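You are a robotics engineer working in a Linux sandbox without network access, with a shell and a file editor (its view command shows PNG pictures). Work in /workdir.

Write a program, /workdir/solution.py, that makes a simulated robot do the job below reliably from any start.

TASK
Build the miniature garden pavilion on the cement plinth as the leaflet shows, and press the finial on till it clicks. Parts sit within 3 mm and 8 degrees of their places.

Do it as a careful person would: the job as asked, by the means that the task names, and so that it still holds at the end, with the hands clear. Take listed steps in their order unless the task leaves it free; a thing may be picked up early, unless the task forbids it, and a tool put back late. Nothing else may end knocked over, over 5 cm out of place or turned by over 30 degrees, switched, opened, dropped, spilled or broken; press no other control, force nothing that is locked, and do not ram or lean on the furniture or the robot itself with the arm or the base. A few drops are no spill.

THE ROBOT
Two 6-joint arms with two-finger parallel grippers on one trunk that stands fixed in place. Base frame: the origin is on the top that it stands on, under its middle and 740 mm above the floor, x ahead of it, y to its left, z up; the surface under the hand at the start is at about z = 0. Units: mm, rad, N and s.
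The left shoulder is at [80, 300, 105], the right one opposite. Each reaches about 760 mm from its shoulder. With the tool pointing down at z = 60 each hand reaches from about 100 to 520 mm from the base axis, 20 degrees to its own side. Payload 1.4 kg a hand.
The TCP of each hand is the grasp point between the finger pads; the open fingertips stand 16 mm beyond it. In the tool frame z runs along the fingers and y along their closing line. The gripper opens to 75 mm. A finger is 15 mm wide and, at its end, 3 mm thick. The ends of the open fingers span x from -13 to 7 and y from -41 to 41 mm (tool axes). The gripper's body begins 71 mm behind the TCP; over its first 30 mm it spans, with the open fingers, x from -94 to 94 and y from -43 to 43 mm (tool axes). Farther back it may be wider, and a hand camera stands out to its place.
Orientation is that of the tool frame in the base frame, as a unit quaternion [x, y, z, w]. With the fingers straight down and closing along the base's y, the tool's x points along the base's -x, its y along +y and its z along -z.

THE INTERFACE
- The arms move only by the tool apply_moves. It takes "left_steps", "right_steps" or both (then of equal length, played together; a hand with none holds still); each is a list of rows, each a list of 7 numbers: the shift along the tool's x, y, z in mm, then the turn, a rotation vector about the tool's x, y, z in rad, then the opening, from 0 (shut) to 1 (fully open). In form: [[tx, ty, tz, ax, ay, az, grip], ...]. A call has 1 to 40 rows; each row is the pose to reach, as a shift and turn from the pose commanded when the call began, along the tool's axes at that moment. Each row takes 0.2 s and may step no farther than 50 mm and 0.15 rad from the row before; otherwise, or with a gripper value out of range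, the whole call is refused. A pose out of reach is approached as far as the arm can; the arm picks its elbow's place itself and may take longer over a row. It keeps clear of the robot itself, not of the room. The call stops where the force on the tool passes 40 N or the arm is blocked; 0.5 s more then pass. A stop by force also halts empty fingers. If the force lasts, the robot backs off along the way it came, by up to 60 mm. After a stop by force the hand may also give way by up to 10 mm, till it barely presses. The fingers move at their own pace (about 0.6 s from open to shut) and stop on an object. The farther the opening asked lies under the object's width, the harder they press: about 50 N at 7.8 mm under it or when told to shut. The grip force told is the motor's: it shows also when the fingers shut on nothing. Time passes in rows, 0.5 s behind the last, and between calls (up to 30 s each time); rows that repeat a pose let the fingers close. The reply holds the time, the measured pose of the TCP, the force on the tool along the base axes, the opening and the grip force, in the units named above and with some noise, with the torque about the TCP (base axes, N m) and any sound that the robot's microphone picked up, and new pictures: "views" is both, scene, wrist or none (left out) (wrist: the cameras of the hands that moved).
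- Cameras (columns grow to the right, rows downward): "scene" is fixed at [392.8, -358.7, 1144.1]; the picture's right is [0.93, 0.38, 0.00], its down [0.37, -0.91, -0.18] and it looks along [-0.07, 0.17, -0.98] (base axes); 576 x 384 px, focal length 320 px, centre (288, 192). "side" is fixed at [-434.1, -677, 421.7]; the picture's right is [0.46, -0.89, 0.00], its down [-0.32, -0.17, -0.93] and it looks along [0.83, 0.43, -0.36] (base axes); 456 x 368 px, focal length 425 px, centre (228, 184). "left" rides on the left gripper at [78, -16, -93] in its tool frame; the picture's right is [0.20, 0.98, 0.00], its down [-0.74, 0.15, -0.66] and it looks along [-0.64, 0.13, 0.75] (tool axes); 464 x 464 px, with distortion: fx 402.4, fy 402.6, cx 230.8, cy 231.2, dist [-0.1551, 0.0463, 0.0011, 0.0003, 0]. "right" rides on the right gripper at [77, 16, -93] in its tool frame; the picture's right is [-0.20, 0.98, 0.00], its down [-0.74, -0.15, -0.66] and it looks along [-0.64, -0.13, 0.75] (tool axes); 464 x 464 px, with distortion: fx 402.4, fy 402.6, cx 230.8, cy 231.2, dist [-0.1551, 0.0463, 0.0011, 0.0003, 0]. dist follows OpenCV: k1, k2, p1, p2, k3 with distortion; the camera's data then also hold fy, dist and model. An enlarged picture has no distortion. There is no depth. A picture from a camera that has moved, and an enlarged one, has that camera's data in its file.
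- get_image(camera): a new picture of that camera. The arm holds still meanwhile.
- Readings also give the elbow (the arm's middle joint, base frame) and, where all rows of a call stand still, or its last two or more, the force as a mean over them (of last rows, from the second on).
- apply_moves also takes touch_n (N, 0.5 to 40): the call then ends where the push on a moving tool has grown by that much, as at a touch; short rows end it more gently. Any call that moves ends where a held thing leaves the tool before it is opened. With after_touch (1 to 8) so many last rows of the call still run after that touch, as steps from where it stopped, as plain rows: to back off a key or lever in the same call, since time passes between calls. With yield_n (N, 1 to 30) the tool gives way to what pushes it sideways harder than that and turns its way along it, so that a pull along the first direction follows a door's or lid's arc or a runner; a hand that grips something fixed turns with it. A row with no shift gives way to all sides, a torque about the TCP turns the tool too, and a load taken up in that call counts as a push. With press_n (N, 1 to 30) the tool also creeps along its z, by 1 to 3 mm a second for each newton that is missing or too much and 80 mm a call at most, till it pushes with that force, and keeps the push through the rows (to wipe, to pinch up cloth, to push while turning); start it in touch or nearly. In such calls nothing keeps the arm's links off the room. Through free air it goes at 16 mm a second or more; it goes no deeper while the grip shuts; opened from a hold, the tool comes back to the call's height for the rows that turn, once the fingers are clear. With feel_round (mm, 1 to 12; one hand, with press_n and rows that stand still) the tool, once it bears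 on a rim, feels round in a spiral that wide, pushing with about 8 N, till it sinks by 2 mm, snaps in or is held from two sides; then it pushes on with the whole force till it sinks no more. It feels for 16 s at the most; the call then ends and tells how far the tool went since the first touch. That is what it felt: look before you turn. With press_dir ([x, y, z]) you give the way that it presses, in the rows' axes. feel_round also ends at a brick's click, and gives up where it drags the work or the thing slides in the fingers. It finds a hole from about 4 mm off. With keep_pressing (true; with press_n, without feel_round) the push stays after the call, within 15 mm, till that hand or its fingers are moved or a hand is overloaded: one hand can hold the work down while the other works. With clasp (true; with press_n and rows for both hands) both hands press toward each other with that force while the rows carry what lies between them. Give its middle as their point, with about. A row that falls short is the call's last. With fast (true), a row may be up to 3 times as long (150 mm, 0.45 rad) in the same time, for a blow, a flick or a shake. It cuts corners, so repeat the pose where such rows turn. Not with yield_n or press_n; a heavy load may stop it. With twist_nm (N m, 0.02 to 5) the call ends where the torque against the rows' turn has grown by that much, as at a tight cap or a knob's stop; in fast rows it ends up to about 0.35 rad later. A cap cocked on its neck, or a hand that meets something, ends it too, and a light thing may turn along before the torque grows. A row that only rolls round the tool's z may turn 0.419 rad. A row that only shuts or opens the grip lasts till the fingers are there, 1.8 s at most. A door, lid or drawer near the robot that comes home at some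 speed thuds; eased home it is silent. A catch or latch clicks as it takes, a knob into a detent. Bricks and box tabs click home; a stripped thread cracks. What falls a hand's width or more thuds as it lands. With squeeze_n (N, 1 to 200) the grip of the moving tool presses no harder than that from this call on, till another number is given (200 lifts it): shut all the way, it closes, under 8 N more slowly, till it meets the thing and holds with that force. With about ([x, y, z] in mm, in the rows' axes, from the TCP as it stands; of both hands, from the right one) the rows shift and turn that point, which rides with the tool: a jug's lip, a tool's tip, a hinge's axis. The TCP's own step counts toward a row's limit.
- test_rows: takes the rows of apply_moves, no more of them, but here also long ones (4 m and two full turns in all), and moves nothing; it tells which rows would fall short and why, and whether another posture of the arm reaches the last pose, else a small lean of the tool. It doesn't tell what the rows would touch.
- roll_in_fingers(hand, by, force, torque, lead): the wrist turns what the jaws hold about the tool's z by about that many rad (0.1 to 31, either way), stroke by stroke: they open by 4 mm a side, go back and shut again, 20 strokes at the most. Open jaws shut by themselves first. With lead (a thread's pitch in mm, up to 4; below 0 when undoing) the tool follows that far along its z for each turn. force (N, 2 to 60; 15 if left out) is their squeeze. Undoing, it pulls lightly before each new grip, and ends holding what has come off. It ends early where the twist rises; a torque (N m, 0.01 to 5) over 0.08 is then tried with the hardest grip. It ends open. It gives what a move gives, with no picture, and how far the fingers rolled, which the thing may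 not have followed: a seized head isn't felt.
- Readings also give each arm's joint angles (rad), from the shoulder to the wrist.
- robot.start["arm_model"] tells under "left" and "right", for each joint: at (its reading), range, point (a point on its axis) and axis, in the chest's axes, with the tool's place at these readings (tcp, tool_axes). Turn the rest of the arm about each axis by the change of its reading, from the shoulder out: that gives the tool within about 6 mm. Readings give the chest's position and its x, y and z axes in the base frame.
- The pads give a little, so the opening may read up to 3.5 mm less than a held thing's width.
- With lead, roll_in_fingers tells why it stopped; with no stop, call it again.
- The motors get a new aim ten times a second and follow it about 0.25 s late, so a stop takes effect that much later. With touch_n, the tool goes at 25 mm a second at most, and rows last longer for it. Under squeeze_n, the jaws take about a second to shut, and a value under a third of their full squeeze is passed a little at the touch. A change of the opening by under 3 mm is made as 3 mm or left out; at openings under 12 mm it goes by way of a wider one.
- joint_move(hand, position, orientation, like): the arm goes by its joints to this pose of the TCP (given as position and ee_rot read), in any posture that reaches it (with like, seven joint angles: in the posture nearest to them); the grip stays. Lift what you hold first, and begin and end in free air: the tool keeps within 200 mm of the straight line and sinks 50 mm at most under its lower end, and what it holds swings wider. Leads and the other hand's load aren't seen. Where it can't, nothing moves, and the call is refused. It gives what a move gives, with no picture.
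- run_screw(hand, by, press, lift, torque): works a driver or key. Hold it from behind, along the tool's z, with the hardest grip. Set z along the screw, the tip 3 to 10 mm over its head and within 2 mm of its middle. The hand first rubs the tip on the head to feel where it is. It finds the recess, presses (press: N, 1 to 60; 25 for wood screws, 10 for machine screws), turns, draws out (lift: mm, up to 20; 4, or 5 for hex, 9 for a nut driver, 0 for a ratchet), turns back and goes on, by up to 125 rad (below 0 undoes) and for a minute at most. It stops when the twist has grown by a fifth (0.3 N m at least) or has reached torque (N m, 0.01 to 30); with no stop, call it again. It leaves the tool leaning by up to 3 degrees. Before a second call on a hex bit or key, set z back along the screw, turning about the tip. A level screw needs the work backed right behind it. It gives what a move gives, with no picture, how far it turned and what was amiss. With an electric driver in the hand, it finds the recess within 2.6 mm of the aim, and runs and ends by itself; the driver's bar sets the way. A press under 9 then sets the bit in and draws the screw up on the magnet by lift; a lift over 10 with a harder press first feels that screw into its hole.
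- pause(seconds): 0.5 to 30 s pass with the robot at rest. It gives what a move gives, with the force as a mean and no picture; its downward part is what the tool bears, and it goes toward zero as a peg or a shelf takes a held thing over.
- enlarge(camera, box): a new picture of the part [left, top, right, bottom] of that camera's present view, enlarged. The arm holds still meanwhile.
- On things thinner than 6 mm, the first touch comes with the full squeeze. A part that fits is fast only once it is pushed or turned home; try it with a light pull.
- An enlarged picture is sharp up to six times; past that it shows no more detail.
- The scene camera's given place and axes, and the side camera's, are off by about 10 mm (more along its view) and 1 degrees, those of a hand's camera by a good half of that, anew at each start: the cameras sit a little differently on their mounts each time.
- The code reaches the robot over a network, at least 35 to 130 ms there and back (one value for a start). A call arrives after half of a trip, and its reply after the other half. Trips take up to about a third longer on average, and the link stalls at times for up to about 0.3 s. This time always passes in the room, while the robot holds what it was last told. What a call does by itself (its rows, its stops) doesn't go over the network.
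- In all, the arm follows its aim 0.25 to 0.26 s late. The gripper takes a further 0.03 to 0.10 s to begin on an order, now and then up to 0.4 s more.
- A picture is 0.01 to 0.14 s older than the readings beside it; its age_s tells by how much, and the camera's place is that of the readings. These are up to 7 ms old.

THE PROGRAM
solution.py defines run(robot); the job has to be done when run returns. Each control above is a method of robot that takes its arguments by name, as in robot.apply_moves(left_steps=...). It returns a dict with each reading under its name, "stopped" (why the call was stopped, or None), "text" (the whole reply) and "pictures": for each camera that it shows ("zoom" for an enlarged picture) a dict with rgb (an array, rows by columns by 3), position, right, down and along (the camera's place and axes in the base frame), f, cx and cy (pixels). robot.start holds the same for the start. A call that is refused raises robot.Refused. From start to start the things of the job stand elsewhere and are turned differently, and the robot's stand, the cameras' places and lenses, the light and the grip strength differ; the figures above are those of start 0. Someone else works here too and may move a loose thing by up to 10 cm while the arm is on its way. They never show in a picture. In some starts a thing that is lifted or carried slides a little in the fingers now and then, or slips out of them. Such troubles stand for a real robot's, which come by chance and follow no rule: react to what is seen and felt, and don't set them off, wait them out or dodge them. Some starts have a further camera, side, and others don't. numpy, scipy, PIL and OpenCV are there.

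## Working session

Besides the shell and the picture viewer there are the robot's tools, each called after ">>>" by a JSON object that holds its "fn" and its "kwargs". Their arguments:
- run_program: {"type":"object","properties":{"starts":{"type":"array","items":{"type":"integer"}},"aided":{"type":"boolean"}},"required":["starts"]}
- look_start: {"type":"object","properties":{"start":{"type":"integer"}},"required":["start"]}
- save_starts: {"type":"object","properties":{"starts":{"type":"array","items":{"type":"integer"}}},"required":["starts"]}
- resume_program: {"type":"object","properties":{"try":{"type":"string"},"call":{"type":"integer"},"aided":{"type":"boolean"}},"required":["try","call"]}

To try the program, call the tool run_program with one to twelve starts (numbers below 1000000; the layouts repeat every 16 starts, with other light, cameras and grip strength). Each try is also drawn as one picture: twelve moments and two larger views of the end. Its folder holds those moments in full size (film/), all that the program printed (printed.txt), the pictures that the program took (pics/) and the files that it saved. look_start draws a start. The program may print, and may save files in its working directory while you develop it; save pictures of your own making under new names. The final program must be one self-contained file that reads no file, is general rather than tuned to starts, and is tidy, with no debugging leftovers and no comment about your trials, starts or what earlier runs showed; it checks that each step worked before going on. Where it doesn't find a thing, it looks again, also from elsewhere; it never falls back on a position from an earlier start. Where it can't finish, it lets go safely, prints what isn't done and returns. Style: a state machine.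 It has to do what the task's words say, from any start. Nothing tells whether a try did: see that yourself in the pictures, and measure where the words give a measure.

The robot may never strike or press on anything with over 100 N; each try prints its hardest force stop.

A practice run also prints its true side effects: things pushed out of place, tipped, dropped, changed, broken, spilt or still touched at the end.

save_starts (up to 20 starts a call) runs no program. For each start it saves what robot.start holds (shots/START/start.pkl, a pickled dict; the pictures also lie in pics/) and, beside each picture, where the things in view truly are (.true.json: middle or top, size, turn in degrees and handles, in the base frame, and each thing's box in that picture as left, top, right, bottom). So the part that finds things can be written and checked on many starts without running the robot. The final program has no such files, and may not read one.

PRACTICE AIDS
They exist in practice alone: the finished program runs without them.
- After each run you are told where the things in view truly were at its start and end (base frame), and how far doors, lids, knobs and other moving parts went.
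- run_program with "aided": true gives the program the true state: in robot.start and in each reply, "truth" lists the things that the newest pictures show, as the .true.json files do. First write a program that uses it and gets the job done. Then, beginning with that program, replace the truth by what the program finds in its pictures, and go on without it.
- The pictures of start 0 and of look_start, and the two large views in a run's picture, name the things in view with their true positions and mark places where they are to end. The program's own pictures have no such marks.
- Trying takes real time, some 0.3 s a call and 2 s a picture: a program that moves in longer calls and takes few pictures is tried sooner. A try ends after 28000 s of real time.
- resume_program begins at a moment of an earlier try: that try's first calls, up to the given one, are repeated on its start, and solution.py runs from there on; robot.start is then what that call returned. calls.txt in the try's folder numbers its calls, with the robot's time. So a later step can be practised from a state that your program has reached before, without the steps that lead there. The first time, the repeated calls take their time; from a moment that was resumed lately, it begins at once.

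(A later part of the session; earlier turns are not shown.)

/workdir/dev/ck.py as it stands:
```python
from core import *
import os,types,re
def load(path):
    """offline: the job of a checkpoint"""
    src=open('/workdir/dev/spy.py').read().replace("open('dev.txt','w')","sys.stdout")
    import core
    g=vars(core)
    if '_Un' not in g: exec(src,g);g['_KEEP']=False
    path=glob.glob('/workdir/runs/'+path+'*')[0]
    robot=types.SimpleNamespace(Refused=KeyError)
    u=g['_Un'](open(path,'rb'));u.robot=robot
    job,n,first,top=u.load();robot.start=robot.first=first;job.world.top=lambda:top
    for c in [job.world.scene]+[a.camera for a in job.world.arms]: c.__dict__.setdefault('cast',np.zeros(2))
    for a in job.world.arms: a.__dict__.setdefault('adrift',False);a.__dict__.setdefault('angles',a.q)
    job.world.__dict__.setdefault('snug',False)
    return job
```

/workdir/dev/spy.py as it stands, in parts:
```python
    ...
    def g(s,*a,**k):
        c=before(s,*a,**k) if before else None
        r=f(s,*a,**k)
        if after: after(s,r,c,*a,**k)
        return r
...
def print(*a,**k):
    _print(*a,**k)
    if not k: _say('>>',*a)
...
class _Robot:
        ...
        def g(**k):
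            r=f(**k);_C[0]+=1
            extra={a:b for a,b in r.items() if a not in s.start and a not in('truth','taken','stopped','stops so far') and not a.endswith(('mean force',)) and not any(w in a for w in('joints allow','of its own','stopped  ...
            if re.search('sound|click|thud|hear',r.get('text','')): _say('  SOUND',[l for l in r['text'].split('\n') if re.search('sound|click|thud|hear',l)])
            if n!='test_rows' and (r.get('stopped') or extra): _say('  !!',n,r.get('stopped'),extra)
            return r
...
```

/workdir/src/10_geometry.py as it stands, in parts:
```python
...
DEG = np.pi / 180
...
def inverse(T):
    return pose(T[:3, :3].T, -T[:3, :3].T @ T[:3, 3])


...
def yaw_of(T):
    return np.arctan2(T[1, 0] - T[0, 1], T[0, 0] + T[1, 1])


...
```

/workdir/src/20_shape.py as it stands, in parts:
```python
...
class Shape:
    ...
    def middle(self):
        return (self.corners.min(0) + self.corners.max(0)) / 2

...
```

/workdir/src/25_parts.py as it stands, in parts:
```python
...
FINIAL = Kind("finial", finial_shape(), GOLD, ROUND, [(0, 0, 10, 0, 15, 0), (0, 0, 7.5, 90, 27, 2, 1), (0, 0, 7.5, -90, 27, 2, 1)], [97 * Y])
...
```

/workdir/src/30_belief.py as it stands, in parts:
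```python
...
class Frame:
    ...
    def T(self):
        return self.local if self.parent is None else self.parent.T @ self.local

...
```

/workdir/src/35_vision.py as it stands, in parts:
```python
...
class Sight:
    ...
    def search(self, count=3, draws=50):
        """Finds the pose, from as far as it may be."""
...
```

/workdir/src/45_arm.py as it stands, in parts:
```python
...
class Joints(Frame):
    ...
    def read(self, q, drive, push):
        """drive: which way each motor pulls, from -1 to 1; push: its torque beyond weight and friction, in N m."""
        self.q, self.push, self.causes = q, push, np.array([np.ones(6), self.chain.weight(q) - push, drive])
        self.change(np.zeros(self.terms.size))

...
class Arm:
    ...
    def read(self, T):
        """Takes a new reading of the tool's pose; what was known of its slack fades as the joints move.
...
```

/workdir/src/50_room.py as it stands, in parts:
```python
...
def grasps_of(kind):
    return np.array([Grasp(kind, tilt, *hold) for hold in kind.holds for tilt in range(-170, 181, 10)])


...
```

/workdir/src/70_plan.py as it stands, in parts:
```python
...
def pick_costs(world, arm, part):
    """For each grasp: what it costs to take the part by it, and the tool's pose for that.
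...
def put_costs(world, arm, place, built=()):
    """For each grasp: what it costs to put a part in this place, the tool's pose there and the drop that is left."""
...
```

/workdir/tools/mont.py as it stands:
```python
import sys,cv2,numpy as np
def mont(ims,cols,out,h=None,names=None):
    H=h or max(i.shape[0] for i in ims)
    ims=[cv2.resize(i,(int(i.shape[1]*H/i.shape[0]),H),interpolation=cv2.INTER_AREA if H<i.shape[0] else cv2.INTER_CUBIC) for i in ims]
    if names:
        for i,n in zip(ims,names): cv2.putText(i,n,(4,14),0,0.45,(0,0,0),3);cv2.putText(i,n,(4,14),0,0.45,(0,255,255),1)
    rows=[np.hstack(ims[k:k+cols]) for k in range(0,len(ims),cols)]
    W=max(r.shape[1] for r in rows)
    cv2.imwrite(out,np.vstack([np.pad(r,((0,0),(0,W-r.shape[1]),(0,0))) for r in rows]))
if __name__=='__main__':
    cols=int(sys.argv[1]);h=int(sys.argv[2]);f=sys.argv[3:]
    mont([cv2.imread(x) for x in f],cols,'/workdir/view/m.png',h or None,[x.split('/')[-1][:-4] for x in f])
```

```bash
cd /workdir; cat src/50_room.py; ls runs/050_start148/film runs/050_start148/*.png; cat dev/core.py
```

```text
# ----------------------------------------------------------------------------
# Planning: a height map of what stands on the table, and ways that keep clear of it.
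# ----------------------------------------------------------------------------

class Room:
    """bodies: (shape, pose) pairs; bounds: the part of the room that the arms keep to; spheres: the other arm,
    which they keep so far apart from; cramped: by how much each of the clearances may fall short."""
    CELL, ORIGIN, SIZE = 2.0, np.array([-400.0, -1000.0]), (660, 1000)
    MARGINS = np.array([2, 6, 12, 20, 32, 46, 52, 60, 70])
    FLOOR, LINK = -1.0, 5
    COSTS = np.array([np.inf, 3.0, 1.0, 0.25, 0.0])

    def __init__(self, bodies, bounds, spheres, apart):
        self.spheres, self.apart, self.cramped = spheres, apart, np.zeros(3)
        self.top = np.full(self.SIZE, 900.0, np.float32)
        low, high = self.cells(np.array(bounds))
        self.top[low[0]:high[0], low[1]:high[1]] = self.FLOOR
        for shape, T in bodies:
            for corners, faces in zip(shape.solids, shape.faces):
                self.paint(carry(T, corners), faces @ inverse(T))
        maps, grown, steps = [], self.top, 0
        for margin in self.MARGINS:
            while steps * self.CELL < margin:
                grown = cv2.dilate(grown, cv2.getStructuringElement((cv2.MORPH_RECT, cv2.MORPH_CROSS, cv2.MORPH_CROSS)[steps % 3], (3, 3)))
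                steps += 1
            maps.append(grown + (0.75 * margin - 0.5))
        self.maps = np.array(maps, np.float32)

    def cells(self, points):
        return np.clip(((points[..., :2] - self.ORIGIN) / self.CELL + 0.5).astype(int), 0, np.array(self.SIZE) - 1)

    def paint(self, corners, faces):
        low, high = self.cells(corners.min(0)), self.cells(corners.max(0)) + 1
        grid = np.stack(np.mgrid[low[0]:high[0], low[1]:high[1]], -1) * self.CELL + self.ORIGIN
        slope = np.where(np.abs(faces[:, 2]) < 1e-3, 1e-3, faces[:, 2])
        z = -(grid @ faces[:, :2].T + faces[:, 3] - 0.05) / slope
        top, bottom = z[..., slope > 0].min(-1), z[..., slope < 0].max(-1)
        patch = self.top[low[0]:high[0], low[1]:high[1]]
        np.maximum(patch, np.where(top >= bottom, top, self.FLOOR), out=patch)

    def freedom(self, points, grades):
        """For each set of points: 0 if one is closer than its margin, up to 4 if all keep three margins more."""
        cells = self.cells(points)
        cells = cells[..., 0] * self.SIZE[1] + cells[..., 1] + grades * self.top.size
        return sum((points[..., 2] > self.maps.take(cells + k * self.top.size)).all(-1).astype(int) for k in range(4))

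    def headroom(self, points):
        """How far points could sink before one meets something; below 0 if they stick in something."""
        return (points[:, 2] - self.maps[0][tuple(self.cells(points).T)]).min()

    def measure(self, arm, q, opening, load=None):
        """For each posture: its freedom, and its clearances from the arm itself, the other arm and the upright joint's axis."""
        def nearest(points, centres):
            return np.linalg.norm(points[..., None, :] - centres[..., None, :, :], axis=-1).min((-1, -2))

        points, grades = gripper_cloud(round(opening), arm.camera_side)
        if load is not None:
            points, grades = np.vstack([points, load]), np.r_[grades, np.zeros(len(load), int)]
        tools, bones = arm.tool_at(q), arm.bones(q)
        points, palm, camera = [carry(tools, each) for each in (points, PALM[None], arm.told_mount[None, :3, 3] - 25 * Z)]
        skin, upper_arm = points[..., 5::12, :], np.concatenate([bones[..., :1, :] - 55 * Z, bones[..., :8, :]], -2)
        own = np.min([nearest(palm, upper_arm) - 124, nearest(camera, upper_arm) - 70, nearest(skin, upper_arm) - 50], 0)
        other = np.minimum(nearest(np.concatenate([palm, bones], -2), self.spheres), nearest(np.concatenate([camera, skin], -2), self.spheres) + 40)
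        freedom = np.minimum(self.freedom(points, grades), self.freedom(bones[..., 3:, :], self.LINK))
        return freedom, np.stack([own, other - self.apart, arm.chain.outreach(q) - 40], -1)

    def cost(self, arm, q, opening, load=None):
        """What each posture costs for coming near things, the other arm or the arm itself."""
        freedom, clearances = self.measure(arm, q, opening, load)
        return self.COSTS[np.minimum(freedom, np.clip((clearances + self.cramped).min(-1) // 8 + 1, 0, 4).astype(int))]


def rising(arm, tools, straight):
    """Joint paths away from tool poses: straight up, then by the shoulder alone, which is always in reach."""
    column = arm.solve(shifted(tools[..., None, :, :], Z * np.linspace(0, straight, int(straight / 14) + 2)[:, None]))
    lever = np.linalg.norm(tools[..., :2, 3] - arm.chain.base[:2], axis=-1)
    swing = np.array([10, 22, 36, 52]) / np.maximum(lever[..., None], 250)
    return np.concatenate([column, column[..., -1:, :] - swing[..., None] * np.eye(6)[SHOULDER]], -2)


def approach_costs(arm, room, tools, straight, opening):
    """What it costs to bring the tool down to each of these poses, and away again."""
    paths = rising(arm, tools, straight)
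    costs = arm.chain.strain(paths).max(-1)
    for pick in slice(0, 1), slice(1, None):
        open_ = np.isfinite(costs)
        if open_.any():
            costs[open_] += room.cost(arm, paths[open_][:, pick], opening).mean(-1)
    return costs


def route(arm, room, goal, escape=4):
    """A joint path through free air from where the arm is to goal, or None.
    It prefers one that is free even if the arm sags. escape: for how many of its first steps it may be too near to something."""
    def through(*stops):
        stops = [arm.q, *stops, goal]
        legs = [np.linspace(a, b, int(np.abs(b - a).max() / (1.6 * DEG)) + 2)[1:] for a, b in zip(stops, stops[1:])]
        path = np.vstack(legs)
        costs, sagged = room.cost(arm, np.array([path, raised(path, -3)]), arm.opening, arm.load())
        leaving = np.logical_and.accumulate(~np.isfinite(costs)) & (np.arange(len(path)) < escape)
        return (np.where(leaving, 10, costs) + np.minimum(sagged, 1) + 0.03).sum(), path

    def raised(q, degrees):
        return np.clip(q - np.eye(6)[SHOULDER] * degrees * DEG, *(arm.chain.limits + [0.08, -0.08]).T)

    room.cramped[0] = max(room.cramped[0], 10 - room.measure(arm, goal, arm.opening, arm.load())[1][0])
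    tries = [through()]
    for first, last in (5, 5), (12, 12), (22, 22), (35, 35), (10, 35), (35, 10), (55, 55):
        if min(cost for cost, _ in tries) > 0.03 * len(tries[0][1]) + 1.2:
            tries.append(through(raised(arm.q, first), raised(goal, last)))
    random = np.random.default_rng(0)
    if not np.isfinite(min(cost for cost, _ in tries)):
        tries.append(through(raised(arm.q, 10), np.r_[arm.q[0], arm.HOME[1:]], np.r_[goal[0], arm.HOME[1:]], raised(goal, 10)))
    for _ in range(60):
        if not np.isfinite(min(cost for cost, _ in tries)):
            middle = raised((arm.q + goal + arm.HOME) / 3 + random.normal(size=6) * 0.4, 0)
            tries.append(through(raised(arm.q, random.uniform(0, 30)), middle, raised(goal, random.uniform(0, 30))))
    cost, path = min(tries, key=lambda each: each[0])
    return path if np.isfinite(cost) else None


def viewpoints(arm, room, point, nearest, farthest, count, aslant=False):
    """Postures, as unlike each other as may be, in which the hand's camera looks at a point from well clear of things.
    aslant: more from the side than from above, and with the point anywhere around the picture's middle."""
    random, mount, n = np.random.default_rng(int(arm.reply["t"])), arm.camera.local, 900 if aslant else 300
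    bearing = np.arctan2(*(point - arm.chain.base)[1::-1])
    R = tool_axes(bearing + random.uniform(-1, 1, n) * (95 if aslant else 60) * DEG, random.uniform(-10 if aslant else -25, 42, n) * DEG)
    seen = np.c_[random.uniform((-0.3, -0.4), (0.3, 0.15), (n, 2)) * aslant, np.ones(n)] * random.uniform(nearest, farthest, (n, 1))
    tools = pose(R, point - (R @ carry(mount, seen)[..., None])[..., 0])
    postures = arm.solve(tools)
    costs = approach_costs(arm, room, shifted(tools, -Z * 40), 0, FULL_GAP) + arm.chain.strain(postures)
    costs[postures[:, ELBOW] + arm.chain.crook < 25 * DEG] = np.inf
    postures = postures[np.argsort(costs)[:min(np.isfinite(costs).sum(), 8 * count)]]
    chosen = list(postures[:1])
    while 0 < len(chosen) < min(count, len(postures)):
        chosen.append(postures[np.linalg.norm(postures[:, None] - chosen, axis=2).min(1).argmax()])
    return chosen


class Grasp:
    """A pinch at (x, y, z) across a width, with the hand's heading and tilt in degrees, on a part that
    stands upright or lies in one of its other ways. T: the tool's pose in the part's frame.
    It costs more the more it is tilted, and the nearer the part's foot comes to the edge of the camera's picture."""

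    def __init__(self, kind, tilt, x, y, z, heading, width, cost, lying=0):
        R = tool_axes(heading * DEG, tilt * DEG)
        self.T = (inverse(kind.rests[lying]) if lying else np.eye(4)) @ pose(R, np.array([x, y, z]) - R @ PAD)
        foot = PAD - z * R[2] - [79, 0, -94]
        off_centre = 41 + np.arctan2(foot[0], foot[2]) / DEG
        self.tilt, self.width = tilt, width
        self.cost = cost + (min(abs(tilt - 12), 60) / 40) ** 2 + 3 * (tilt < -40) + np.clip((off_centre - 21) / 6, 0, 1.5) ** 2


@lru_cache(maxsize=None)
def grasps_of(kind):
    return np.array([Grasp(kind, tilt, *hold) for hold in kind.holds for tilt in range(-170, 181, 10)])


BULB_GRASPS = np.array([Grasp(FINIAL, tilt, 0, 0, 18.5, 0, 13, 0) for tilt in range(0, 71, 10)])


def grasp_costs(arm, room, kind, T, grasps, straight, play):
    """For each of these grasps on a part at T: the cost of its best way in, and the tool's pose for that."""
    tools = kind.equals(T) @ np.array([grasp.T for grasp in grasps]).reshape(-1, 1, 4, 4)
    widths, costs = np.array([grasp.width for grasp in grasps]), np.full(tools.shape[:2], np.inf)
    for width in set(widths):
        some = (widths == width)[:, None] & (tools[..., 2, 2] < 0.3) & (np.abs(tools[..., 2, 1]) < 0.4)
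        costs[some] = approach_costs(arm, room, tools[some], straight, min(width + play, FULL_GAP))
    return costs.min(1), tools[np.arange(len(tools)), costs.argmin(1)]
runs/050_start148/film.png

runs/050_start148/film:
00_0s.png
01_41s.png
02_96s.png
03_178s.png
04_282s.png
05_437s.png
06_671s.png
07_831s.png
08_1033s.png
09_1269s.png
10_1369s.png
11_1440s.png
import glob,sys,pickle,json,time
sys.path.insert(0,'/workdir/tools')
from mont import mont
for _f in sorted(glob.glob('/workdir/src/[0-9]*.py')):
    exec(compile(open(_f).read(),_f,'exec'))
def draw(sights,scale=1,view=None,crop=None,colour=(0,255,0)):
    v=view or sights[0].view
    im=cv2.resize(v.rgb[:,:,::-1].copy(),None,fx=scale,fy=scale,interpolation=cv2.INTER_AREA if scale<1 else cv2.INTER_CUBIC);P=[]
    for s in sights:
        s=Sight(s.view,s.shape,s.T,s.covariance,s.beside,s.before);s.sample(3/scale)
        for p in ((s.pixels()+.5)*scale-.5): im[int(np.clip(round(p[1]),0,im.shape[0]-1)),int(np.clip(round(p[0]),0,im.shape[1]-1))]=colour;P.append(p)
    if crop is not None and P:
        P=np.array(P);c=(P.min(0)+P.max(0))/2;h=np.ptp(P,axis=0).max()/2+crop;im=cv2.getRectSubPix(im,(int(2*h),int(2*h)),tuple(map(float,c)))
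    return im
```

```bash
cd /workdir; python3 tools/mont.py 2 600 runs/050_start148/v370.jpg $(ls runs/050_start148/film/* | tail -1)
```

```text
(no output)
```

View /workdir/view/m.png

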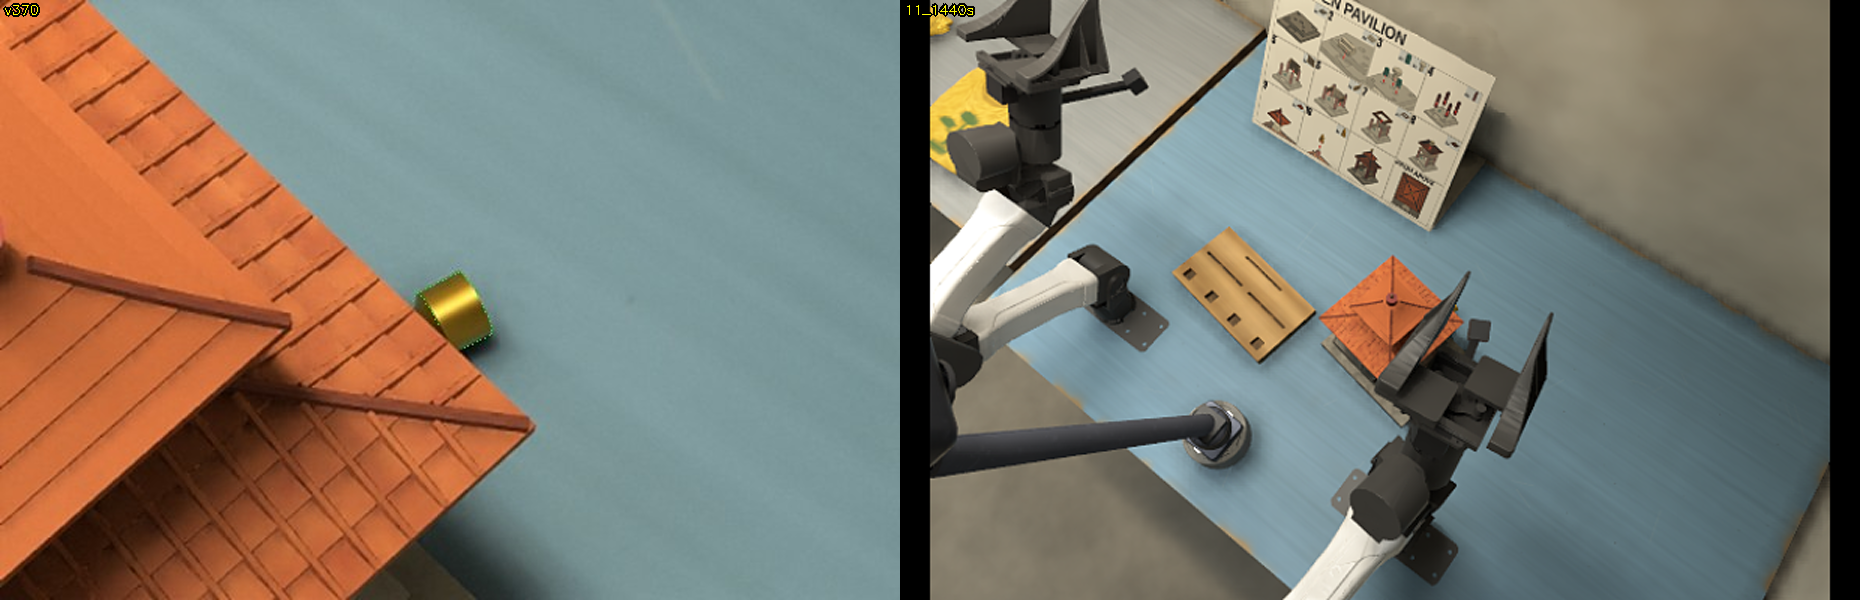

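```bash
cd /workdir/dev; cat > t148.py <<'E'
from ck import *
job=load('050_start148/ck1002_choose');w=job.world
f=[p for p in w.parts if p.kind is FINIAL][0]
print(f.T[:3,3].round(1),f.middle.round(1),f.astray,f.parent, w.plinth.T[:3,3].round(1),yaw_of(w.plinth.T)/DEG)
print('in plinth',(inverse(w.plinth.T)@f.T).round(2))
for arm in w.arms:
    for snug in (False,True):
        w.snug=snug
        c,t=pick_costs(w,arm,f)
        print(arm.side,snug,w.pick_play,[(g.width,g.tilt,round(x,1)) for g,x in zip(grasps_of(FINIAL),c) if np.isfinite(x)])
    c=put_costs(w,arm,job.place)[0]
    print('put',[(g.width,g.tilt,round(x,1)) for g,x in zip(grasps_of(FINIAL),c) if np.isfinite(x)])
E
python3 t148.py; cd ..; sed -n 1,373p src/60_world.py | grep -n "snug\|def lift\|def room" -A6 | head -80
```

```text
[ 425.2 -161.6    8.7] [ 413.1 -155.8    7.1] False None [ 297.9 -116.7   -0.3] -8.235102900755644
in plinth [[ 1.2000e-01 -3.0000e-01 -9.5000e-01  1.3235e+02]
 [-4.0000e-02 -9.5000e-01  3.0000e-01 -2.6240e+01]
 [-9.9000e-01 -0.0000e+00 -1.2000e-01  9.0100e+00]
 [ 0.0000e+00  0.0000e+00  0.0000e+00  1.0000e+00]]
left False 22 []
left True 9 []
put [(15, -70, np.float64(7.5)), (15, -40, np.float64(7.5)), (15, 40, np.float64(4.7)), (15, 50, np.float64(4.5)), (15, 60, np.float64(4.5)), (15, 70, np.float64(4.3)), (15, 80, np.float64(4.3)), (15, 90, np.float64(4.5))]
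right False 22 []
right True 9 []
put [(15, -70, np.float64(8.3)), (15, -60, np.float64(6.4)), (15, -50, np.float64(6.0)), (15, -40, np.float64(6.3)), (15, -30, np.float64(7.6)), (15, 30, np.float64(4.8)), (15, 40, np.float64(4.7)), (15, 50, np.float64(4.0)), (15, 60, np.float64(4.4)), (15, 70, np.float64(4.7)), (15, 80, np.float64(4.5)), (15, 90, np.float64(4.8))]
23:    """loaded: whether the posts and panels have been placed in the holder; snug: whether a part lies so awkwardly
24-    that the arms make do with less room than usual; strain: how unlikely the least expected sight has been."""
25-    REACH = np.array([(-100.0, -900.0), (900.0, 900.0)])
26-    MAST = Shape().block(circle(40, n=12), 0, 900).block(circle(62, n=12), 0, 45)
27-    ARM_BASE = Shape().block(square(90, -20), 0, 110).block(rectangle(80, 210, -35), 0, 12)
28-
29-    def __init__(self, robot):
--
38:        self.overview, self.loaded, self.snug, self.strain = None, False, False, 0
39-
40-    @property
41-    def clicked(self):
42-        """Whether the finial was heard to click on, and not to pop off again."""
43-        return bool(self.sounds) and self.sounds[-1] != "pop"
44-
--
48:        return 9 if self.snug else PICK_PLAY
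49-
50:    def lift(self, part):
51-        """How far the hand moves straight down to a part, and up with it."""
52:        return part.sunk + (CLEAR if self.snug else 4)
53-
54-    def held(self, thing):
55-        return any(arm.held is thing for arm in self.arms)
56-
57-    def top(self):
58-        """The corners of the table top, as far as it shows or things stand on it."""
--
70:    def room(self, arm, without=(), extra=(), now=False):
71-        """What this arm has to keep clear of, with the other one at home. Walls bound the top ahead and to the right.
72-        now: with both arms where they are, and free to leave from there."""
73-        bodies = [(thing.shape, thing.T) for thing in self.things if thing.known and not self.held(thing) and thing not in without]
74-        other, ((_, right), (far, left)) = self.other(arm), self.top()
75-        spheres = other.balls(other.q if now else other.HOME)
76-        if now and other.held:
--
78:        room = Room(self.fixtures + bodies + list(extra), [(-380, right + 30), (far, left + 150)], spheres, 95 if self.snug else 130)
79-        if now:
80-            room.cramped = np.maximum(10 - room.measure(arm, arm.q, arm.opening, arm.load())[1], 0)
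81-        return room
82-
83-    def ground(self, points):
84-        """How high the top, or the plinth or the holder on it, is under these points."""
```

```bash
cd /workdir; cat > tools/slips.py <<'E'
import glob,re,sys
for d in sorted(glob.glob('runs/0[3-9]*_start*')):
    try: L=open(d+'/dev.txt').read().splitlines()
    except: continue
    if any('INJECT' in l or 'inject' in l for l in L): tag='inj'
    else: tag=''
    st=None;last=None
    for i,l in enumerate(L):
        m=re.search(r'\[(\w+)\] t=',l)
        if m: st=m.group(1)
        m=re.search(r'v\d+ ([a-z ]+) m0',l)
        if m and st in('pick','reach','grasp','bring'): last=m.group(1)
        if '>>' in l and ('left the tool' in l or 'no longer in the fingers' in l):
            nxt=[x.strip() for x in L[i:i+90] if 'find '+str(last)+' True' in x][:1]
            end=[x for x in L[-4:] if '>>' in x]
            print(d[5:],tag,st,last,re.search(r'row \d+',l).group(0) if 'row' in l else '',nxt[0][5:] if nxt else '-', '|',end[-1].split('>>')[1][:40] if end else '')
E
python3 tools/slips.py; cat src/45_arm.py
```

```text
036_start65  bring step block row 1  find step block True (348.5 -355.1 10.0) yaw 4 lean 0 |  Not put in place: lattice screen, low r
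041_start102  bring step block row 7   find step block True (307.2 -148.3 17.3) yaw -4 lean 1 |  Not put in place: grooved post, lattice
041_start102  pick grooved post row 13   find grooved post True (167.1 240.7 8.3) yaw 96 lean 90 |  Not put in place: grooved post, lattice
043_start114 inj pick miniature table    find miniature table True (163.9 -433.7 13.4) yaw -98 lean 79 |  The pavilion is built, and the finial h
043_start114 inj bring large roof    find large roof True (368.8 -196.4 155.6) yaw -11 lean 5 |  The pavilion is built, and the finial h
043_start114 inj pick finial    find finial True (91.8 -588.9 13.5) yaw -72 lean 0 |  The pavilion is built, and the finial h
043_start115 inj bring miniature table    find miniature table True (359.5 60.2 43.5) yaw 59 lean 77 |  Not put in place: small roof, finial
043_start115 inj bring small roof    find small roof True (299.3 73.9 206.3) yaw 3 lean 15 |  Not put in place: small roof, finial
043_start117 inj pick beam frame    find beam frame True (441.7 139.3 6.0) yaw -23 lean 0 |  Not put in place: finial
043_start119 inj pick step block row 7  find step block True (213.4 12.5 10.0) yaw -165 lean 0 |  The pavilion is built, and the finial h
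043_start119 inj pick grooved post    find grooved post True (203.1 112.3 26.3) yaw -94 lean 90 |  The pavilion is built, and the finial h
043_start119 inj pick small roof    find small roof True (323.0 -541.9 24.5) yaw -26 lean 0 |  The pavilion is built, and the finial h
043_start120 inj pick step block   find step block True (227.2 -160.1 10.0) yaw 99 lean 0 |  Not put in place: miniature table, groo
043_start120 inj bring miniature table    find miniature table True (388.8 -207.6 40.9) yaw 95 lean 69 |  Not put in place: miniature table, groo
043_start123 inj pick grooved post    find grooved post True (190.9 62.7 64.2) yaw 28 lean 9 |  Not put in place: low railing, beam fra
043_start123 inj bring grooved post  - |  Not put in place: low railing, beam fra
043_start124 inj pick step block row 10  find step block True (266.7 -491.2 10.0) yaw 68 lean 0 |  The pavilion is built, and the finial h
043_start124 inj bring drum stool    find drum stool True (253.2 -700.1 7.8) yaw 117 lean 90 |  The pavilion is built, and the finial h
043_start124 inj bring large roof row 4   find large roof True (426.3 -407.6 32.0) yaw 1 lean 0 |  The pavilion is built, and the finial h
043_start124 inj pick finial    find finial True (187.1 -545.7 7.0) yaw -74 lean 97 |  The pavilion is built, and the finial h
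043_start125 inj pick step block    find step block True (206.6 -379.8 10.0) yaw 131 lean 0 |  The pavilion is built, and the finial h
043_start125 inj bring miniature table  - |  The pavilion is built, and the finial h
047_start140  pick grooved post row 8   find grooved post True (161.7 71.7 60.0) yaw 102 lean 9 |  The pavilion is built, and the finial h
048_start141  recover step block row 5  find step block True (265.6 -70.5 11.4) yaw -95 lean 0 |  Not put in place: step block, drum stoo
050_start144  pick grooved post row 9   find grooved post True (147.4 -18.2 21.6) yaw 66 lean 80 |  The pavilion is built, and the finial h
050_start146  pick miniature table row 11   find miniature table True (219.3 -413.8 13.5) yaw -52 lean 79 |  The pavilion is built, and the finial h
050_start148  bring finial row 7   find finial True (413.1 -155.8 7.1) yaw 154 lean 97 |  Not put in place: finial
050_start154  bring step block row 7  find step block True (368.2 214.1 10.0) yaw -144 lean 0 |  The pavilion is built, and the finial h
050_start154  bring large roof row 4   find large roof True (462.3 -19.7 32.0) yaw -50 lean 0 |  The pavilion is built, and the finial h


# ----------------------------------------------------------------------------
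# Driving an arm whose joints are soft, stick, and stand off their readings.
# ----------------------------------------------------------------------------

class Trouble(Exception):
    """A step did not go as it should."""


class Joints(Frame):
    """The tool's pose as the joints give it. What is learnt is how far each joint stands from its reading:
    by a fixed angle, by its give under load, and by its backlash."""
    USUAL = np.array([[0, 0, 0, 0, 0, 0], [0, 0.04, 0.04, 0.4, 0.4, 0.4], [-0.12, -0.06, -0.06, -0.06, -0.06, -0.06]]) * DEG
    DOUBT = np.array([[1, 1.5, 1.5, 2, 2, 2], [0, 0.05, 0.05, 0.25, 0.25, 0.25], [0.12, 0.08, 0.08, 0.1, 0.1, 0.1]]) * DEG

    def __init__(self, belief, parent, chain):
        super().__init__(belief, parent, np.eye(4), np.diag(self.DOUBT.ravel() ** 2))
        self.chain, self.terms = chain, self.USUAL
        self.read(*np.zeros((3, 6)))

    def read(self, q, drive, push):
        """drive: which way each motor pulls, from -1 to 1; push: its torque beyond weight and friction, in N m."""
        self.q, self.push, self.causes = q, push, np.array([np.ones(6), self.chain.weight(q) - push, drive])
        self.change(np.zeros(self.terms.size))

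    def change(self, by):
        self.terms = self.terms + by.reshape(self.terms.shape)
        self.offsets = (self.terms * self.causes).sum(0)
        self.local = self.chain.forward(self.q + self.offsets)

    def own_rates(self):
        J = adjoint(pose(self.local[:3, :3].T)) @ self.chain.jacobian(self.q + self.offsets)
        return np.hstack([J * cause for cause in self.causes])


class Arm:
    HOME = np.array([0, -56, 140, -52, 90, 0]) * DEG
    FRICTION = np.array([0.35, 0.85, 1.2, 0.8, 0.7, 0.5]) * DEG
    STIFFNESS = np.array([100, 85, 85, 15, 15, 15]) * 1000.0
    FOLD = np.array([0, 0, 1, 1, 0, 0]) * DEG
    SLACK = spread(0.5, 0.12)

    def __init__(self, robot, belief, side, sounds):
        self.robot, self.side, self.camera_side = robot, side, 1 if side == "right" else -1
        self.chain = Chain(robot.start, side)
        about_base = adjoint(pose(p=self.chain.base))
        self.stand = Frame(belief, None, np.eye(4), about_base @ spread((1, 1, 2), (0.9, 0.9, 0.3)) @ about_base.T)
        self.joints = Joints(belief, self.stand, self.chain)
        self.hand = Frame(belief, self.joints, np.eye(4), spread(2, 0.5))
        self.tool = Frame(belief, self.hand, np.eye(4), self.SLACK)
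        self.aim, self.opening, self.held = np.array(robot.start[side + "_joint angles"])[JOINTS], FULL_GAP, None
        self.skew, self.sounds, self.adrift = np.zeros(3), sounds, False
        self.note(robot.start)
        self.forget_lag()
        self.told_mount = inverse(self.chain.forward(self.q)) @ told_pose(robot.start["pictures"][side])
        self.camera = Camera(belief, self.tool, self.told_mount, spread((2.5, 3.5, 7), 0.3), robot.start["pictures"][side])

    @property
    def q(self):
        return self.joints.q

    def read(self, T):
        """Takes a new reading of the tool's pose; what was known of its slack fades as the joints move.
        Toward full stretch the pose tells little about the joints, and their own readings stand in."""
        q = self.chain.solve(T)
        q = q if (np.abs(q - self.angles) < 5 * DEG).all() else self.angles
        lag = self.aim - q
        push = np.sign(lag) * np.maximum(np.abs(lag) - 1.4 * self.FRICTION, 0) * self.STIFFNESS / 1000
        moved = np.abs(q - self.q).max() / DEG + 10 * np.abs(push - self.joints.push).max()
        self.tool.fade(np.exp(-moved / 50 - 0.15 * min(moved, 1)), self.SLACK)
        self.joints.read(q, np.clip(lag / self.FRICTION, -1, 1), push)

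    def listen(self, reply):
        self.sounds += re.findall("snap|click|pop", str(reply.get("heard")))

    def note(self, reply):
        self.reply, self.gap = reply, reply[self.side + "_finger_gap"]
        self.angles = np.array(reply[self.side + "_joint angles"])[JOINTS]
        self.listen(reply)
        by_joints = self.chain.forward(self.angles)[:3, :3]
        told = Rotation.from_quat(reply[self.side + "_ee_rot"]).as_matrix()
        self.read(pose(nearest_rotation(by_joints + told), reply[self.side + "_position"] + self.skew))

    def solve(self, T):
        """The joint readings at which the tool truly has the pose T."""
        return self.chain.solve(inverse(self.stand.T) @ T @ inverse(self.hand.local @ self.tool.local)) - self.joints.offsets

    def tool_at(self, q):
        return self.stand.T @ self.chain.forward(q + self.joints.offsets) @ (self.hand.local @ self.tool.local)

    def bones(self, q):
        return carry(self.stand.T, self.chain.bones(q + self.joints.offsets))

    def balls(self, q):
        """Points that fill the arm and its hand, to within 45 mm."""
        hand = np.array([(x, y, z) for x, z in ((0, -10), (-60, -65), (0, -75)) for y in (-40, 40)] + [(75, 0, -100)])
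        return np.concatenate([self.bones(q), carry(self.tool_at(q), hand)], -2)

    def load(self):
        """Points on what the hand holds, in its tool's frame."""
        return self.held and carry(self.held.local, self.held.shape.outline)

    def covers(self):
        """(shape, pose) of the hand and the arm, as they hide things from the other hand's camera."""
        return [(gripper_shape(round(self.gap)), self.tool.T), (Balls(np.vstack([self.bones(self.q), self.camera.T[:3, 3]]), 40), np.eye(4))]

    def picture(self, point=None, radius=np.inf):
        """A view from the hand's camera, of a ball or of all that it sees; enlarging takes the distortion out.
        The camera's place tells the tool's pose best, and skew keeps the other readings in line with it."""
        seen = Z if point is None else carry(inverse(self.camera.T), point)
        reply = self.robot.enlarge(camera=self.side, box=box_around(self.robot.start["pictures"][self.side], seen, radius))
        self.listen(reply)
        picture = reply["pictures"]["zoom"]
        T = told_pose(picture) @ inverse(self.told_mount)
        self.skew = self.skew + 0.7 * np.clip((T - self.chain.forward(self.q))[:3, 3], -3, 3)
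        self.read(T)
        return View(picture, self.camera)

    def within_reach(self, postures):
        if not np.isfinite(postures).all():
            raise Trouble(f"the {self.side} arm can't reach that far")
        return postures

    def rows(self, aims):
        """Joint aims as the robot takes them: as steps from the present aim."""
        origin = self.chain.forward(self.aim)
        return {self.side + "_steps": [[*gap(origin, T).tolist(), self.opening / FULL_GAP] for T in self.chain.forward(aims)]}

    def leeway(self, q):
        """Asks the robot by how many degrees, up to 5, elbow and wrist could fold beyond a posture."""
        aims = np.vstack([np.linspace(self.aim, q, 11)[1:], q + np.arange(1, 6)[:, None] * self.FOLD])
        short = re.search(r"short: row ([\d, ]+)", self.robot.test_rows(**self.rows(aims))["text"])
        barred = [int(row) - 10 for row in re.findall(r"\d+", short[1])] if short else []
        return min([max(degrees - 1, 0) for degrees in barred if degrees >= 0], default=5)

    def play(self, aims):
        """Sends joint aims, one a row; returns why the robot stopped or fell short, or None.
        A stop sets the robot's aim to where the arm is; after falling short it pushes on as before."""
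        aims = self.within_reach(np.vstack([self.aim, aims]))
        tools, rows = self.chain.forward(aims), []
        for k in range(1, len(aims)):
            step = gap(tools[k - 1], tools[k])
            rows += list(np.linspace(aims[k - 1], aims[k], int(max(length(step[:3]) / 45, length(step[3:]) / 0.135)) + 2)[1:])
        for first in range(0, len(rows), 40):
            batch = np.array(rows[first:first + 40])
            reply = self.robot.apply_moves(**self.rows(batch))
            short = next((reply[key] for key in reply if key.startswith(self.side + " hand out of reach")), None)
            stopped, self.adrift = reply["stopped"] or short, self.adrift or bool(short)
            lag = 0 if reply["stopped"] else np.abs(self.aim - self.q) if short else np.inf
            angles = np.array(reply[self.side + "_joint angles"])[JOINTS]
            self.aim = np.clip(batch[-1], angles - lag, angles + lag)
            self.note(reply)
            if stopped:
                return stopped

    def play_through(self, aims):
        stopped = self.play(aims)
        if stopped:
            raise Trouble(f"the {self.side} arm was stopped: {stopped}")

    def lead(self, path, pace):
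        """Aims for a joint path at pace mm a row, each ahead of its joint by as much as that is known to lag;
        and which way each joint moves last, or 0 if that is hardly at all."""
        path = self.within_reach(np.vstack([self.q, path]))
        steps = np.maximum(np.linalg.norm(np.diff(self.chain.forward(path)[:, :3, 3], axis=0), axis=1),
                           np.abs(np.diff(path, axis=0)).max(1) * 400)
        marks = np.r_[0, np.cumsum(steps + 1e-6)]
        at = np.linspace(0, marks[-1], int(marks[-1] / pace) + 2)
        path = np.stack([np.interp(at, marks, joint) for joint in path.T], 1)
        aims, ways, run = [], np.zeros(6), np.zeros(6)
        for before, q in zip(path, path[1:]):
            now = np.where(np.abs(q - before) > 0.04 * DEG, np.sign(q - before), ways)
            ways, run = now, np.where(now == ways, run, 0) + np.abs(q - before)
            aims.append(q + (self.lag[1] * (1 + ways) + self.lag[-1] * (1 - ways)) / 2)
        return aims, ways * (run > 0.6 * DEG)

    def move(self, path, pace=40.0, rest=2):
        """Follows a joint path; if it rests for some rows at the end, it learns how far the joints lag."""
        aims, ways = self.lead(path, pace)
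        self.play_through(aims + aims[-1:] * rest)
        for way, lag in self.lag.items() if rest else ():
            lag += 0.4 * (ways == way) * np.clip(self.aim - self.q - lag, -0.8 * DEG, 0.8 * DEG)

    def run_up(self, goal):
        """Comes to a posture with all joints from the same side each time, so that their lag repeats and is learnt."""
        J = self.chain.jacobian(goal)[:3]
        backs = np.array([(a, -1.3, b, c, d, 1) for a in (-0.7, 0.7) for b in (-1, 1) for c in (-1, 1) for d in (-1, 1)]) * DEG
        shifts = backs @ J.T
        back = backs[(np.linalg.norm(shifts[:, :2], axis=1) + 3 * np.maximum(7 - shifts[:, 2], 0)).argmin()]
        aims, aim = self.lead([goal + back], 6)[0], goal + np.where(back < 0, self.lag[1], self.lag[-1])
        self.play_through(aims + aims[-1:] * 3 + [aim + back * part for part in (0.75, 0.5, 0.25, 0, 0, 0, 0, 0)])
        for lag in self.lag.values():
            lag += 0.4 * np.clip(goal - self.q, -0.8 * DEG, 0.8 * DEG)

    def jump(self, q):
        """Goes to a posture by the robot's own means, which also sets its aim for certain."""
        T = self.chain.forward(q)
        self.note(self.robot.joint_move(hand=self.side, position=T[:3, 3].tolist(), like=np.insert(q, 2, 0).tolist(),
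                                        orientation=Rotation.from_matrix(T[:3, :3]).as_quat().tolist()))
        self.aim, self.adrift = q, False

    def anchor(self):
        """In free air: sets the robot's aim anew if it may have come apart from the one that is kept here."""
        if self.adrift or (np.abs(self.aim - self.angles) > self.FRICTION + 2.2 * DEG).any():
            self.jump(self.angles)
            self.forget_lag()

    def forget_lag(self):
        self.lag = {1: self.FRICTION.copy(), -1: -self.FRICTION}

    def lean(self, point, force):
        """How far the aim has to lie beyond the joints for the tool to put this force on a point."""
        return force @ self.chain.jacobian(self.q + self.joints.offsets, point)[:3] / self.STIFFNESS

    def strive(self, goal):
        """One step toward a posture against a load: the aim moves on by most of what is missing."""
        return self.play(self.aim + 0.8 * (goal - self.q) * np.array([[1 / 3], [2 / 3], [1], [1]]))

    def relax(self):
        """Eases the aim back to where the arm is, so that it neither pushes nor moves when the fingers open."""
        for _ in range(8):
            beyond = (np.abs(self.aim - self.q) - self.FRICTION).max() / DEG
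            if beyond < 1.5 or self.play(np.linspace(self.aim, (self.aim + self.q) / 2, int(beyond) + 2)[1:]):
                break
        self.play(np.linspace(self.aim, self.q + (self.lag[1] + self.lag[-1]) / 2, 3)[1:])

    def grip(self, opening):
        self.opening = opening
        self.play([self.aim] * 3)
```

```bash
cd /workdir; cat dev/t_stop.py; cat dev/inject.py; cat src/40_chain.py | sed -n 1,136p
```

```text
from ck import *
import time,sys
from multiprocessing import Pool
Arm.leeway=lambda s,q:5 if Room([],[(-380,-900),(900,900)],np.ones((1,3))*5000,0).measure(s,q,75)[1][0]>-12 else 0
RUNS='041_start98 041_start101 041_start103 041_start106'.split()
def stage(run,kind):
    for c in sorted(glob.glob(f'/workdir/runs/{run}/ck*_bring.pkl')):
        j=load(c.split('runs/')[1])
        if j.errand.part.kind is kind: return j
def one(a):
    run,kn,ri,seed=a;kind=globals()[kn];j=stage(run,kind);w=j.world;part,place=j.errand.part,j.errand.place
    arm=j.errand.arm;arm.held=None;part.known=False;rnd=np.random.default_rng(seed)
    for x in w.arms: x.joints.read(x.HOME,np.zeros(6),np.zeros(6))
    room=w.room(arm)
    while 1:
        T=flat_pose(*(w.plinth.middle[:2]+rnd.uniform(-190,190,2)),0,rnd.uniform(0,6.3))@kind.rests[ri]
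        if room.freedom(carry(T,kind.shape.skin)*[1,1,0]+12*Z,0)>2 and T[0,3]>120: break
    out=[];t=time.time()
    for step in range(5):
        w.lay(part,T,1,1);w.snug=False
        e=plan(w,place,[part],[])
        if e is None: w.snug=True;e=plan(w,place,[part],[]);out.append('snug')
        if e is None: out.append('NONE' if any(np.isfinite(pick_costs(w,x,part)[0]).any() for x in w.arms) else 'NOPICK');break
        out.append(f'{e.grasp.tilt}>{"OK" if e.place else round(lean_of(e.put)/DEG)}({e.cost:.0f})')
        if e.place: break
        T=e.put
    return f'{kn}{ri} {run[-3:]} {time.time()-t:.0f}s '+' '.join(out)
if __name__=='__main__':
    jobs=[(run,kn,ri,k) for kn in sys.argv[1:] for ri in range(len(globals()[kn].rests)) if ri or kn=='POST' for k,run in enumerate(RUNS)]
    with Pool(2) as p:
        for r in p.imap(one,jobs): sys.stdout.write(r+'\n');sys.stdout.flush()


# ---- development only: lets parts fall, to practise the recovery ----
_RND=np.random.default_rng(int.from_bytes(os.urandom(4),'little'))
_CHANCE={STEP:.4,STOOL:.2,TABLE:.4,POST:.2,SCREEN:0,RAILING:0,FRAME:.4,LARGE_ROOF:.4,SMALL_ROOF:.4,FINIAL:.4}
_SLIP=dict(phase=None,now=None,done=set())
def _phase(n):
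    f=getattr(Job,n)
    def g(s):
        part=s.errand.part
        if n=='grasp':
            _SLIP['phase']=None
            if id(part) not in _SLIP['done'] and _RND.random()<_CHANCE[part.kind]: _SLIP['phase']=_RND.choice(['grasp','bring','hover'],p=[.3,.4,.3])
            _SLIP['done'].add(id(part))
        _SLIP['now']=n
        try: return f(s)
        finally: _SLIP['now']=None
    g.__name__=n;setattr(Job,n,g)
for _n in 'grasp','bring','hover': _phase(_n)
_play=Arm.play
def _slipping(a,aims):
    if a.held and _SLIP['phase'] and _SLIP['phase']==_SLIP['now'] and len(aims)>3:
        _SLIP['phase']=None;k=_RND.integers(len(aims)//2 if _SLIP['now']=='grasp' else 1,len(aims)+1);_play(a,aims[:k])
        _say('  INJECT',a.held.kind.name,_SLIP['now'],'at',_r(a.held.T[:3,3]))
        a.opening=min(a.gap+12,FULL_GAP);_play(a,[a.aim]*3);a.opening=0;_play(a,[a.aim]*2)
        return 'the held thing left the tool'
    return _play(a,aims)
Arm.play=_slipping


# ----------------------------------------------------------------------------
# The arm's build: its joints, and the room that it and its gripper take up.
# ----------------------------------------------------------------------------

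JOINTS = [0, 1, 3, 4, 5, 6]
SHOULDER, ELBOW = 1, 2
FULL_GAP, PICK_PLAY, PUT_PLAY, CLEAR = 75.0, 22, 11, 26
PAD, PALM = np.array([(0.0, 0.0, 12.0), (0.0, 0.0, -70.0)])


def tool_axes(heading, tilt):
    """Fingers down with the camera behind, then tilted forward, then turned to this heading."""
    return spin(Z, heading) @ spin(-Y, tilt) @ np.diag([-1.0, 1.0, -1.0])


class Chain:
    """One upright joint, three that swing in one plane and a wrist whose two axes meet."""

    def __init__(self, start, side):
        model = start["arm_model"][side]
        self.limits = np.array(model["range"])[JOINTS]
        self.limits[0] = np.clip(self.limits[0], -115 * DEG, 115 * DEG)
        self.points = np.array(model["point"])[JOINTS] + start["chest position"]
        self.axes = np.array([unit(a) for a in np.array(model["axis"])[JOINTS]])
        zero = self.links(-np.array(model["at"])[JOINTS])
        tool = zero[5] @ pose(np.array(model["tool_axes"]).T, np.array(model["tcp"]) + start["chest position"])
        self.axes = np.array([T[:3, :3] @ a for T, a in zip(zero, self.axes)]).round()
        self.points = np.array([carry(T, p) for T, p in zip(zero, self.points)])
        self.points[:, 1] = self.points[0, 1]
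        self.points[3:, 0], self.points[4:, 2] = self.points[3:6:2, 0].mean(), self.points[4:, 2].mean()
        self.tool = pose(tool[:3, :3].round(), tool[:3, 3])
        self.base, self.wrist = self.points[0], carry(inverse(self.tool), self.points[5])
        forearm = self.points[3] - self.points[2]
        self.crook = np.arctan2(forearm[0], forearm[2])

    def links(self, q):
        """How each link has moved from where it is with all joints at zero."""
        moved = [np.eye(4)]
        for k, (axis, point) in enumerate(zip(self.axes, self.points)):
            R = spin(axis, q[..., k])
            moved.append(moved[-1] @ pose(R, point - R @ point))
        return np.stack(moved[1:], -3)

    def forward(self, q):
        return self.links(q)[..., 5, :, :] @ self.tool

    def jacobian(self, q, point=None):
        """The shift and turn of the TCP, or of another point, for each joint and along the base's axes."""
        links = self.links(q)
        axes = np.einsum("kij,kj->ki", links[:, :3, :3], self.axes)
        points = np.einsum("kij,kj->ki", links[:, :3, :3], self.points) + links[:, :3, 3]
        point = (links[5] @ self.tool)[:3, 3] if point is None else point
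        return np.vstack([np.cross(axes, point - points).T, axes.T])

    def weight(self, q):
        """About what torque the arm's own weight puts on each joint, in N m."""
        links, P = self.links(q), self.points
        masses = [(1, (P[1] + P[2]) / 2, 1.3), (2, (P[2] + P[3]) / 2, 1.1), (3, P[4], 0.45), (4, P[5], 0.4), (5, carry(self.tool, -90 * Z), 0.7)]
        return sum(-0.00981 * kg * self.jacobian(q, carry(links[k], point))[2] * (np.arange(6) <= k) for k, point, kg in masses)

    def solve(self, T):
        """The joint angles for each pose, limits aside; NaN where it is too far."""
        wrist = T[..., :3, :3] @ self.wrist + T[..., :3, 3] - self.base
        bearing, side = np.arctan2(wrist[..., 1], wrist[..., 0]), self.axes[4, 0]
        M = spin(Z, -bearing) @ T[..., :3, :3] @ self.tool[:3, :3].T
        pitch = np.arctan2(side * M[..., 0, 1], side * M[..., 2, 1])
        upper, fore, last = np.linalg.norm(np.diff(self.points[1:5], axis=0), axis=1)
        shoulder = self.points[1] - self.base
        out = np.hypot(wrist[..., 0], wrist[..., 1]) - shoulder[0] - last * np.sin(pitch)
        up = wrist[..., 2] - shoulder[2] - last * np.cos(pitch)
        cosine = (out ** 2 + up ** 2 - upper ** 2 - fore ** 2) / (2 * upper * fore)
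        bend = np.arccos(np.where(np.abs(cosine) < 1, cosine, np.nan))
        lean = np.arctan2(out, up) - np.arctan2(fore * np.sin(bend), upper + fore * np.cos(bend))
        return np.stack([bearing * self.axes[0, 2], lean, bend - self.crook, wrapped(pitch - lean - bend + self.crook),
                         np.arccos(np.clip(M[..., 1, 1], -1, 1)),
                         np.arctan2(side * M[..., 1, 0], -side * M[..., 1, 2])], -1)

    def outreach(self, q):
        """How far the wrist stands out from the upright joint's axis; near that axis the arm would swing wildly."""
        lengths = np.linalg.norm(np.diff(self.points[1:5], axis=0), axis=1)
        leans = np.cumsum(q[..., 1:4], -1) + [0, self.crook, 0]
        return self.points[1, 0] - self.base[0] + np.sin(leans) @ lengths

    def strain(self, q):
        """What a posture costs: little in the middle of the joints' ranges, infinity at their ends."""
        room = np.minimum(q - self.limits[:, 0], self.limits[:, 1] - q) / DEG
        room[..., ELBOW] = np.minimum(room[..., ELBOW], (q[..., ELBOW] + self.crook) / DEG / 2 - 4)
        room[..., 4] = room[..., 4] / 3 - 2
        room = np.nan_to_num(room, nan=-1)
        return np.where(room.min(-1) > 3, (12 / np.maximum(room, 3) ** 1.3).sum(-1), np.inf)

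    def bones(self, q):
        """Points along the links, from the shoulder to the gripper's motor; the links are 45 mm thick around them."""
        links, P = self.links(q), self.points
        motor = carry(self.tool, self.wrist + Z * 50)
        spans = [(1, P[1], P[2], 7), (2, P[2] - 50 * X, P[3], 8), (3, P[3], P[4] - 30 * X, 3), (5, P[5], motor, 2)]
        return np.concatenate([carry(links[..., k, :, :], np.linspace(a, b, n)) for k, a, b, n in spans], -2)


FINGER_FRONT = np.array([(6.3, 0.0, 16), (6.5, 0.8, -11), (6.4, 2.9, -46), (6.4, 3.6, -58)])
FINGER_OUTSIDE = np.array([(6.3, 2.9, 16), (6.5, 7.5, -11), (6.4, 21.9, -46), (6.4, 27, -58)])
FINGER_BACK = np.array([(-4.2, 0, 16), (-17.2, 0.1, 2.5), (-52.6, 2.5, -36), (-94, 3.6, -52)])


@lru_cache(maxsize=None)
def gripper_shape(opening):
    """The fingers, with the edges that the hand's own camera sees, and the body behind them."""
    shape = Shape().filler(rectangle(106, max(90, opening + 56), -41, 0), -101, -56)
    for side in -1, 1:
        front, outside, back = [(line + Y * opening / 2) * [1, side, 1] for line in (FINGER_FRONT, FINGER_OUTSIDE, FINGER_BACK)]
        shape.stroke(np.vstack([outside[2::-1], front[:3]])).stroke(np.vstack([front[:1], back[:3]]))
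        for k in range(3):
            shape.solid(front[k:k + 2], outside[k:k + 2], back[k:k + 2], back[k:k + 2] + 3 * side * Y)
    return shape


@lru_cache(maxsize=None)
def gripper_cloud(opening, camera_side):
    """Points on the gripper and its camera, and for each the least of Room.MARGINS that it has to keep."""
    def along(line, step):
        return np.vstack([np.linspace(a, b, int(length(b - a) / step) + 2) for a, b in zip(line, line[1:])])

    def box(low, high, counts):
        grid = np.stack(np.meshgrid(*map(np.linspace, low, high, counts)), -1).reshape(-1, 3)
        return grid[((grid == low) | (grid == high)).any(1)]

    thick = FINGER_BACK + [[0, 3, 0], [0, 5, 0], [0, 14, 0], [0, 22, 0]]
    lines = [FINGER_FRONT, FINGER_OUTSIDE, FINGER_BACK, thick, (FINGER_FRONT + FINGER_BACK) / 2, (FINGER_OUTSIDE + thick) / 2]
    finger = np.vstack([along(line, 7) for line in lines]) + Y * opening / 2
    body = box((-94, -45, -101), (12, 45, -62), (6, 5, 2))
    camera = np.vstack([carry(pose(spin(Y, -41 * DEG), (88, 0, -106)), box((-17, -17, -17), (17, 17, 17), (3, 3, 3))),
                        along(np.array([(0, 0, -115), (70, 0, -115)]), 18)])
    points = np.vstack([finger, finger * [1, -1, 1], body, camera + Y * 16 * camera_side])
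    return points, (np.arange(len(points)) >= 2 * len(finger)).astype(int)
```

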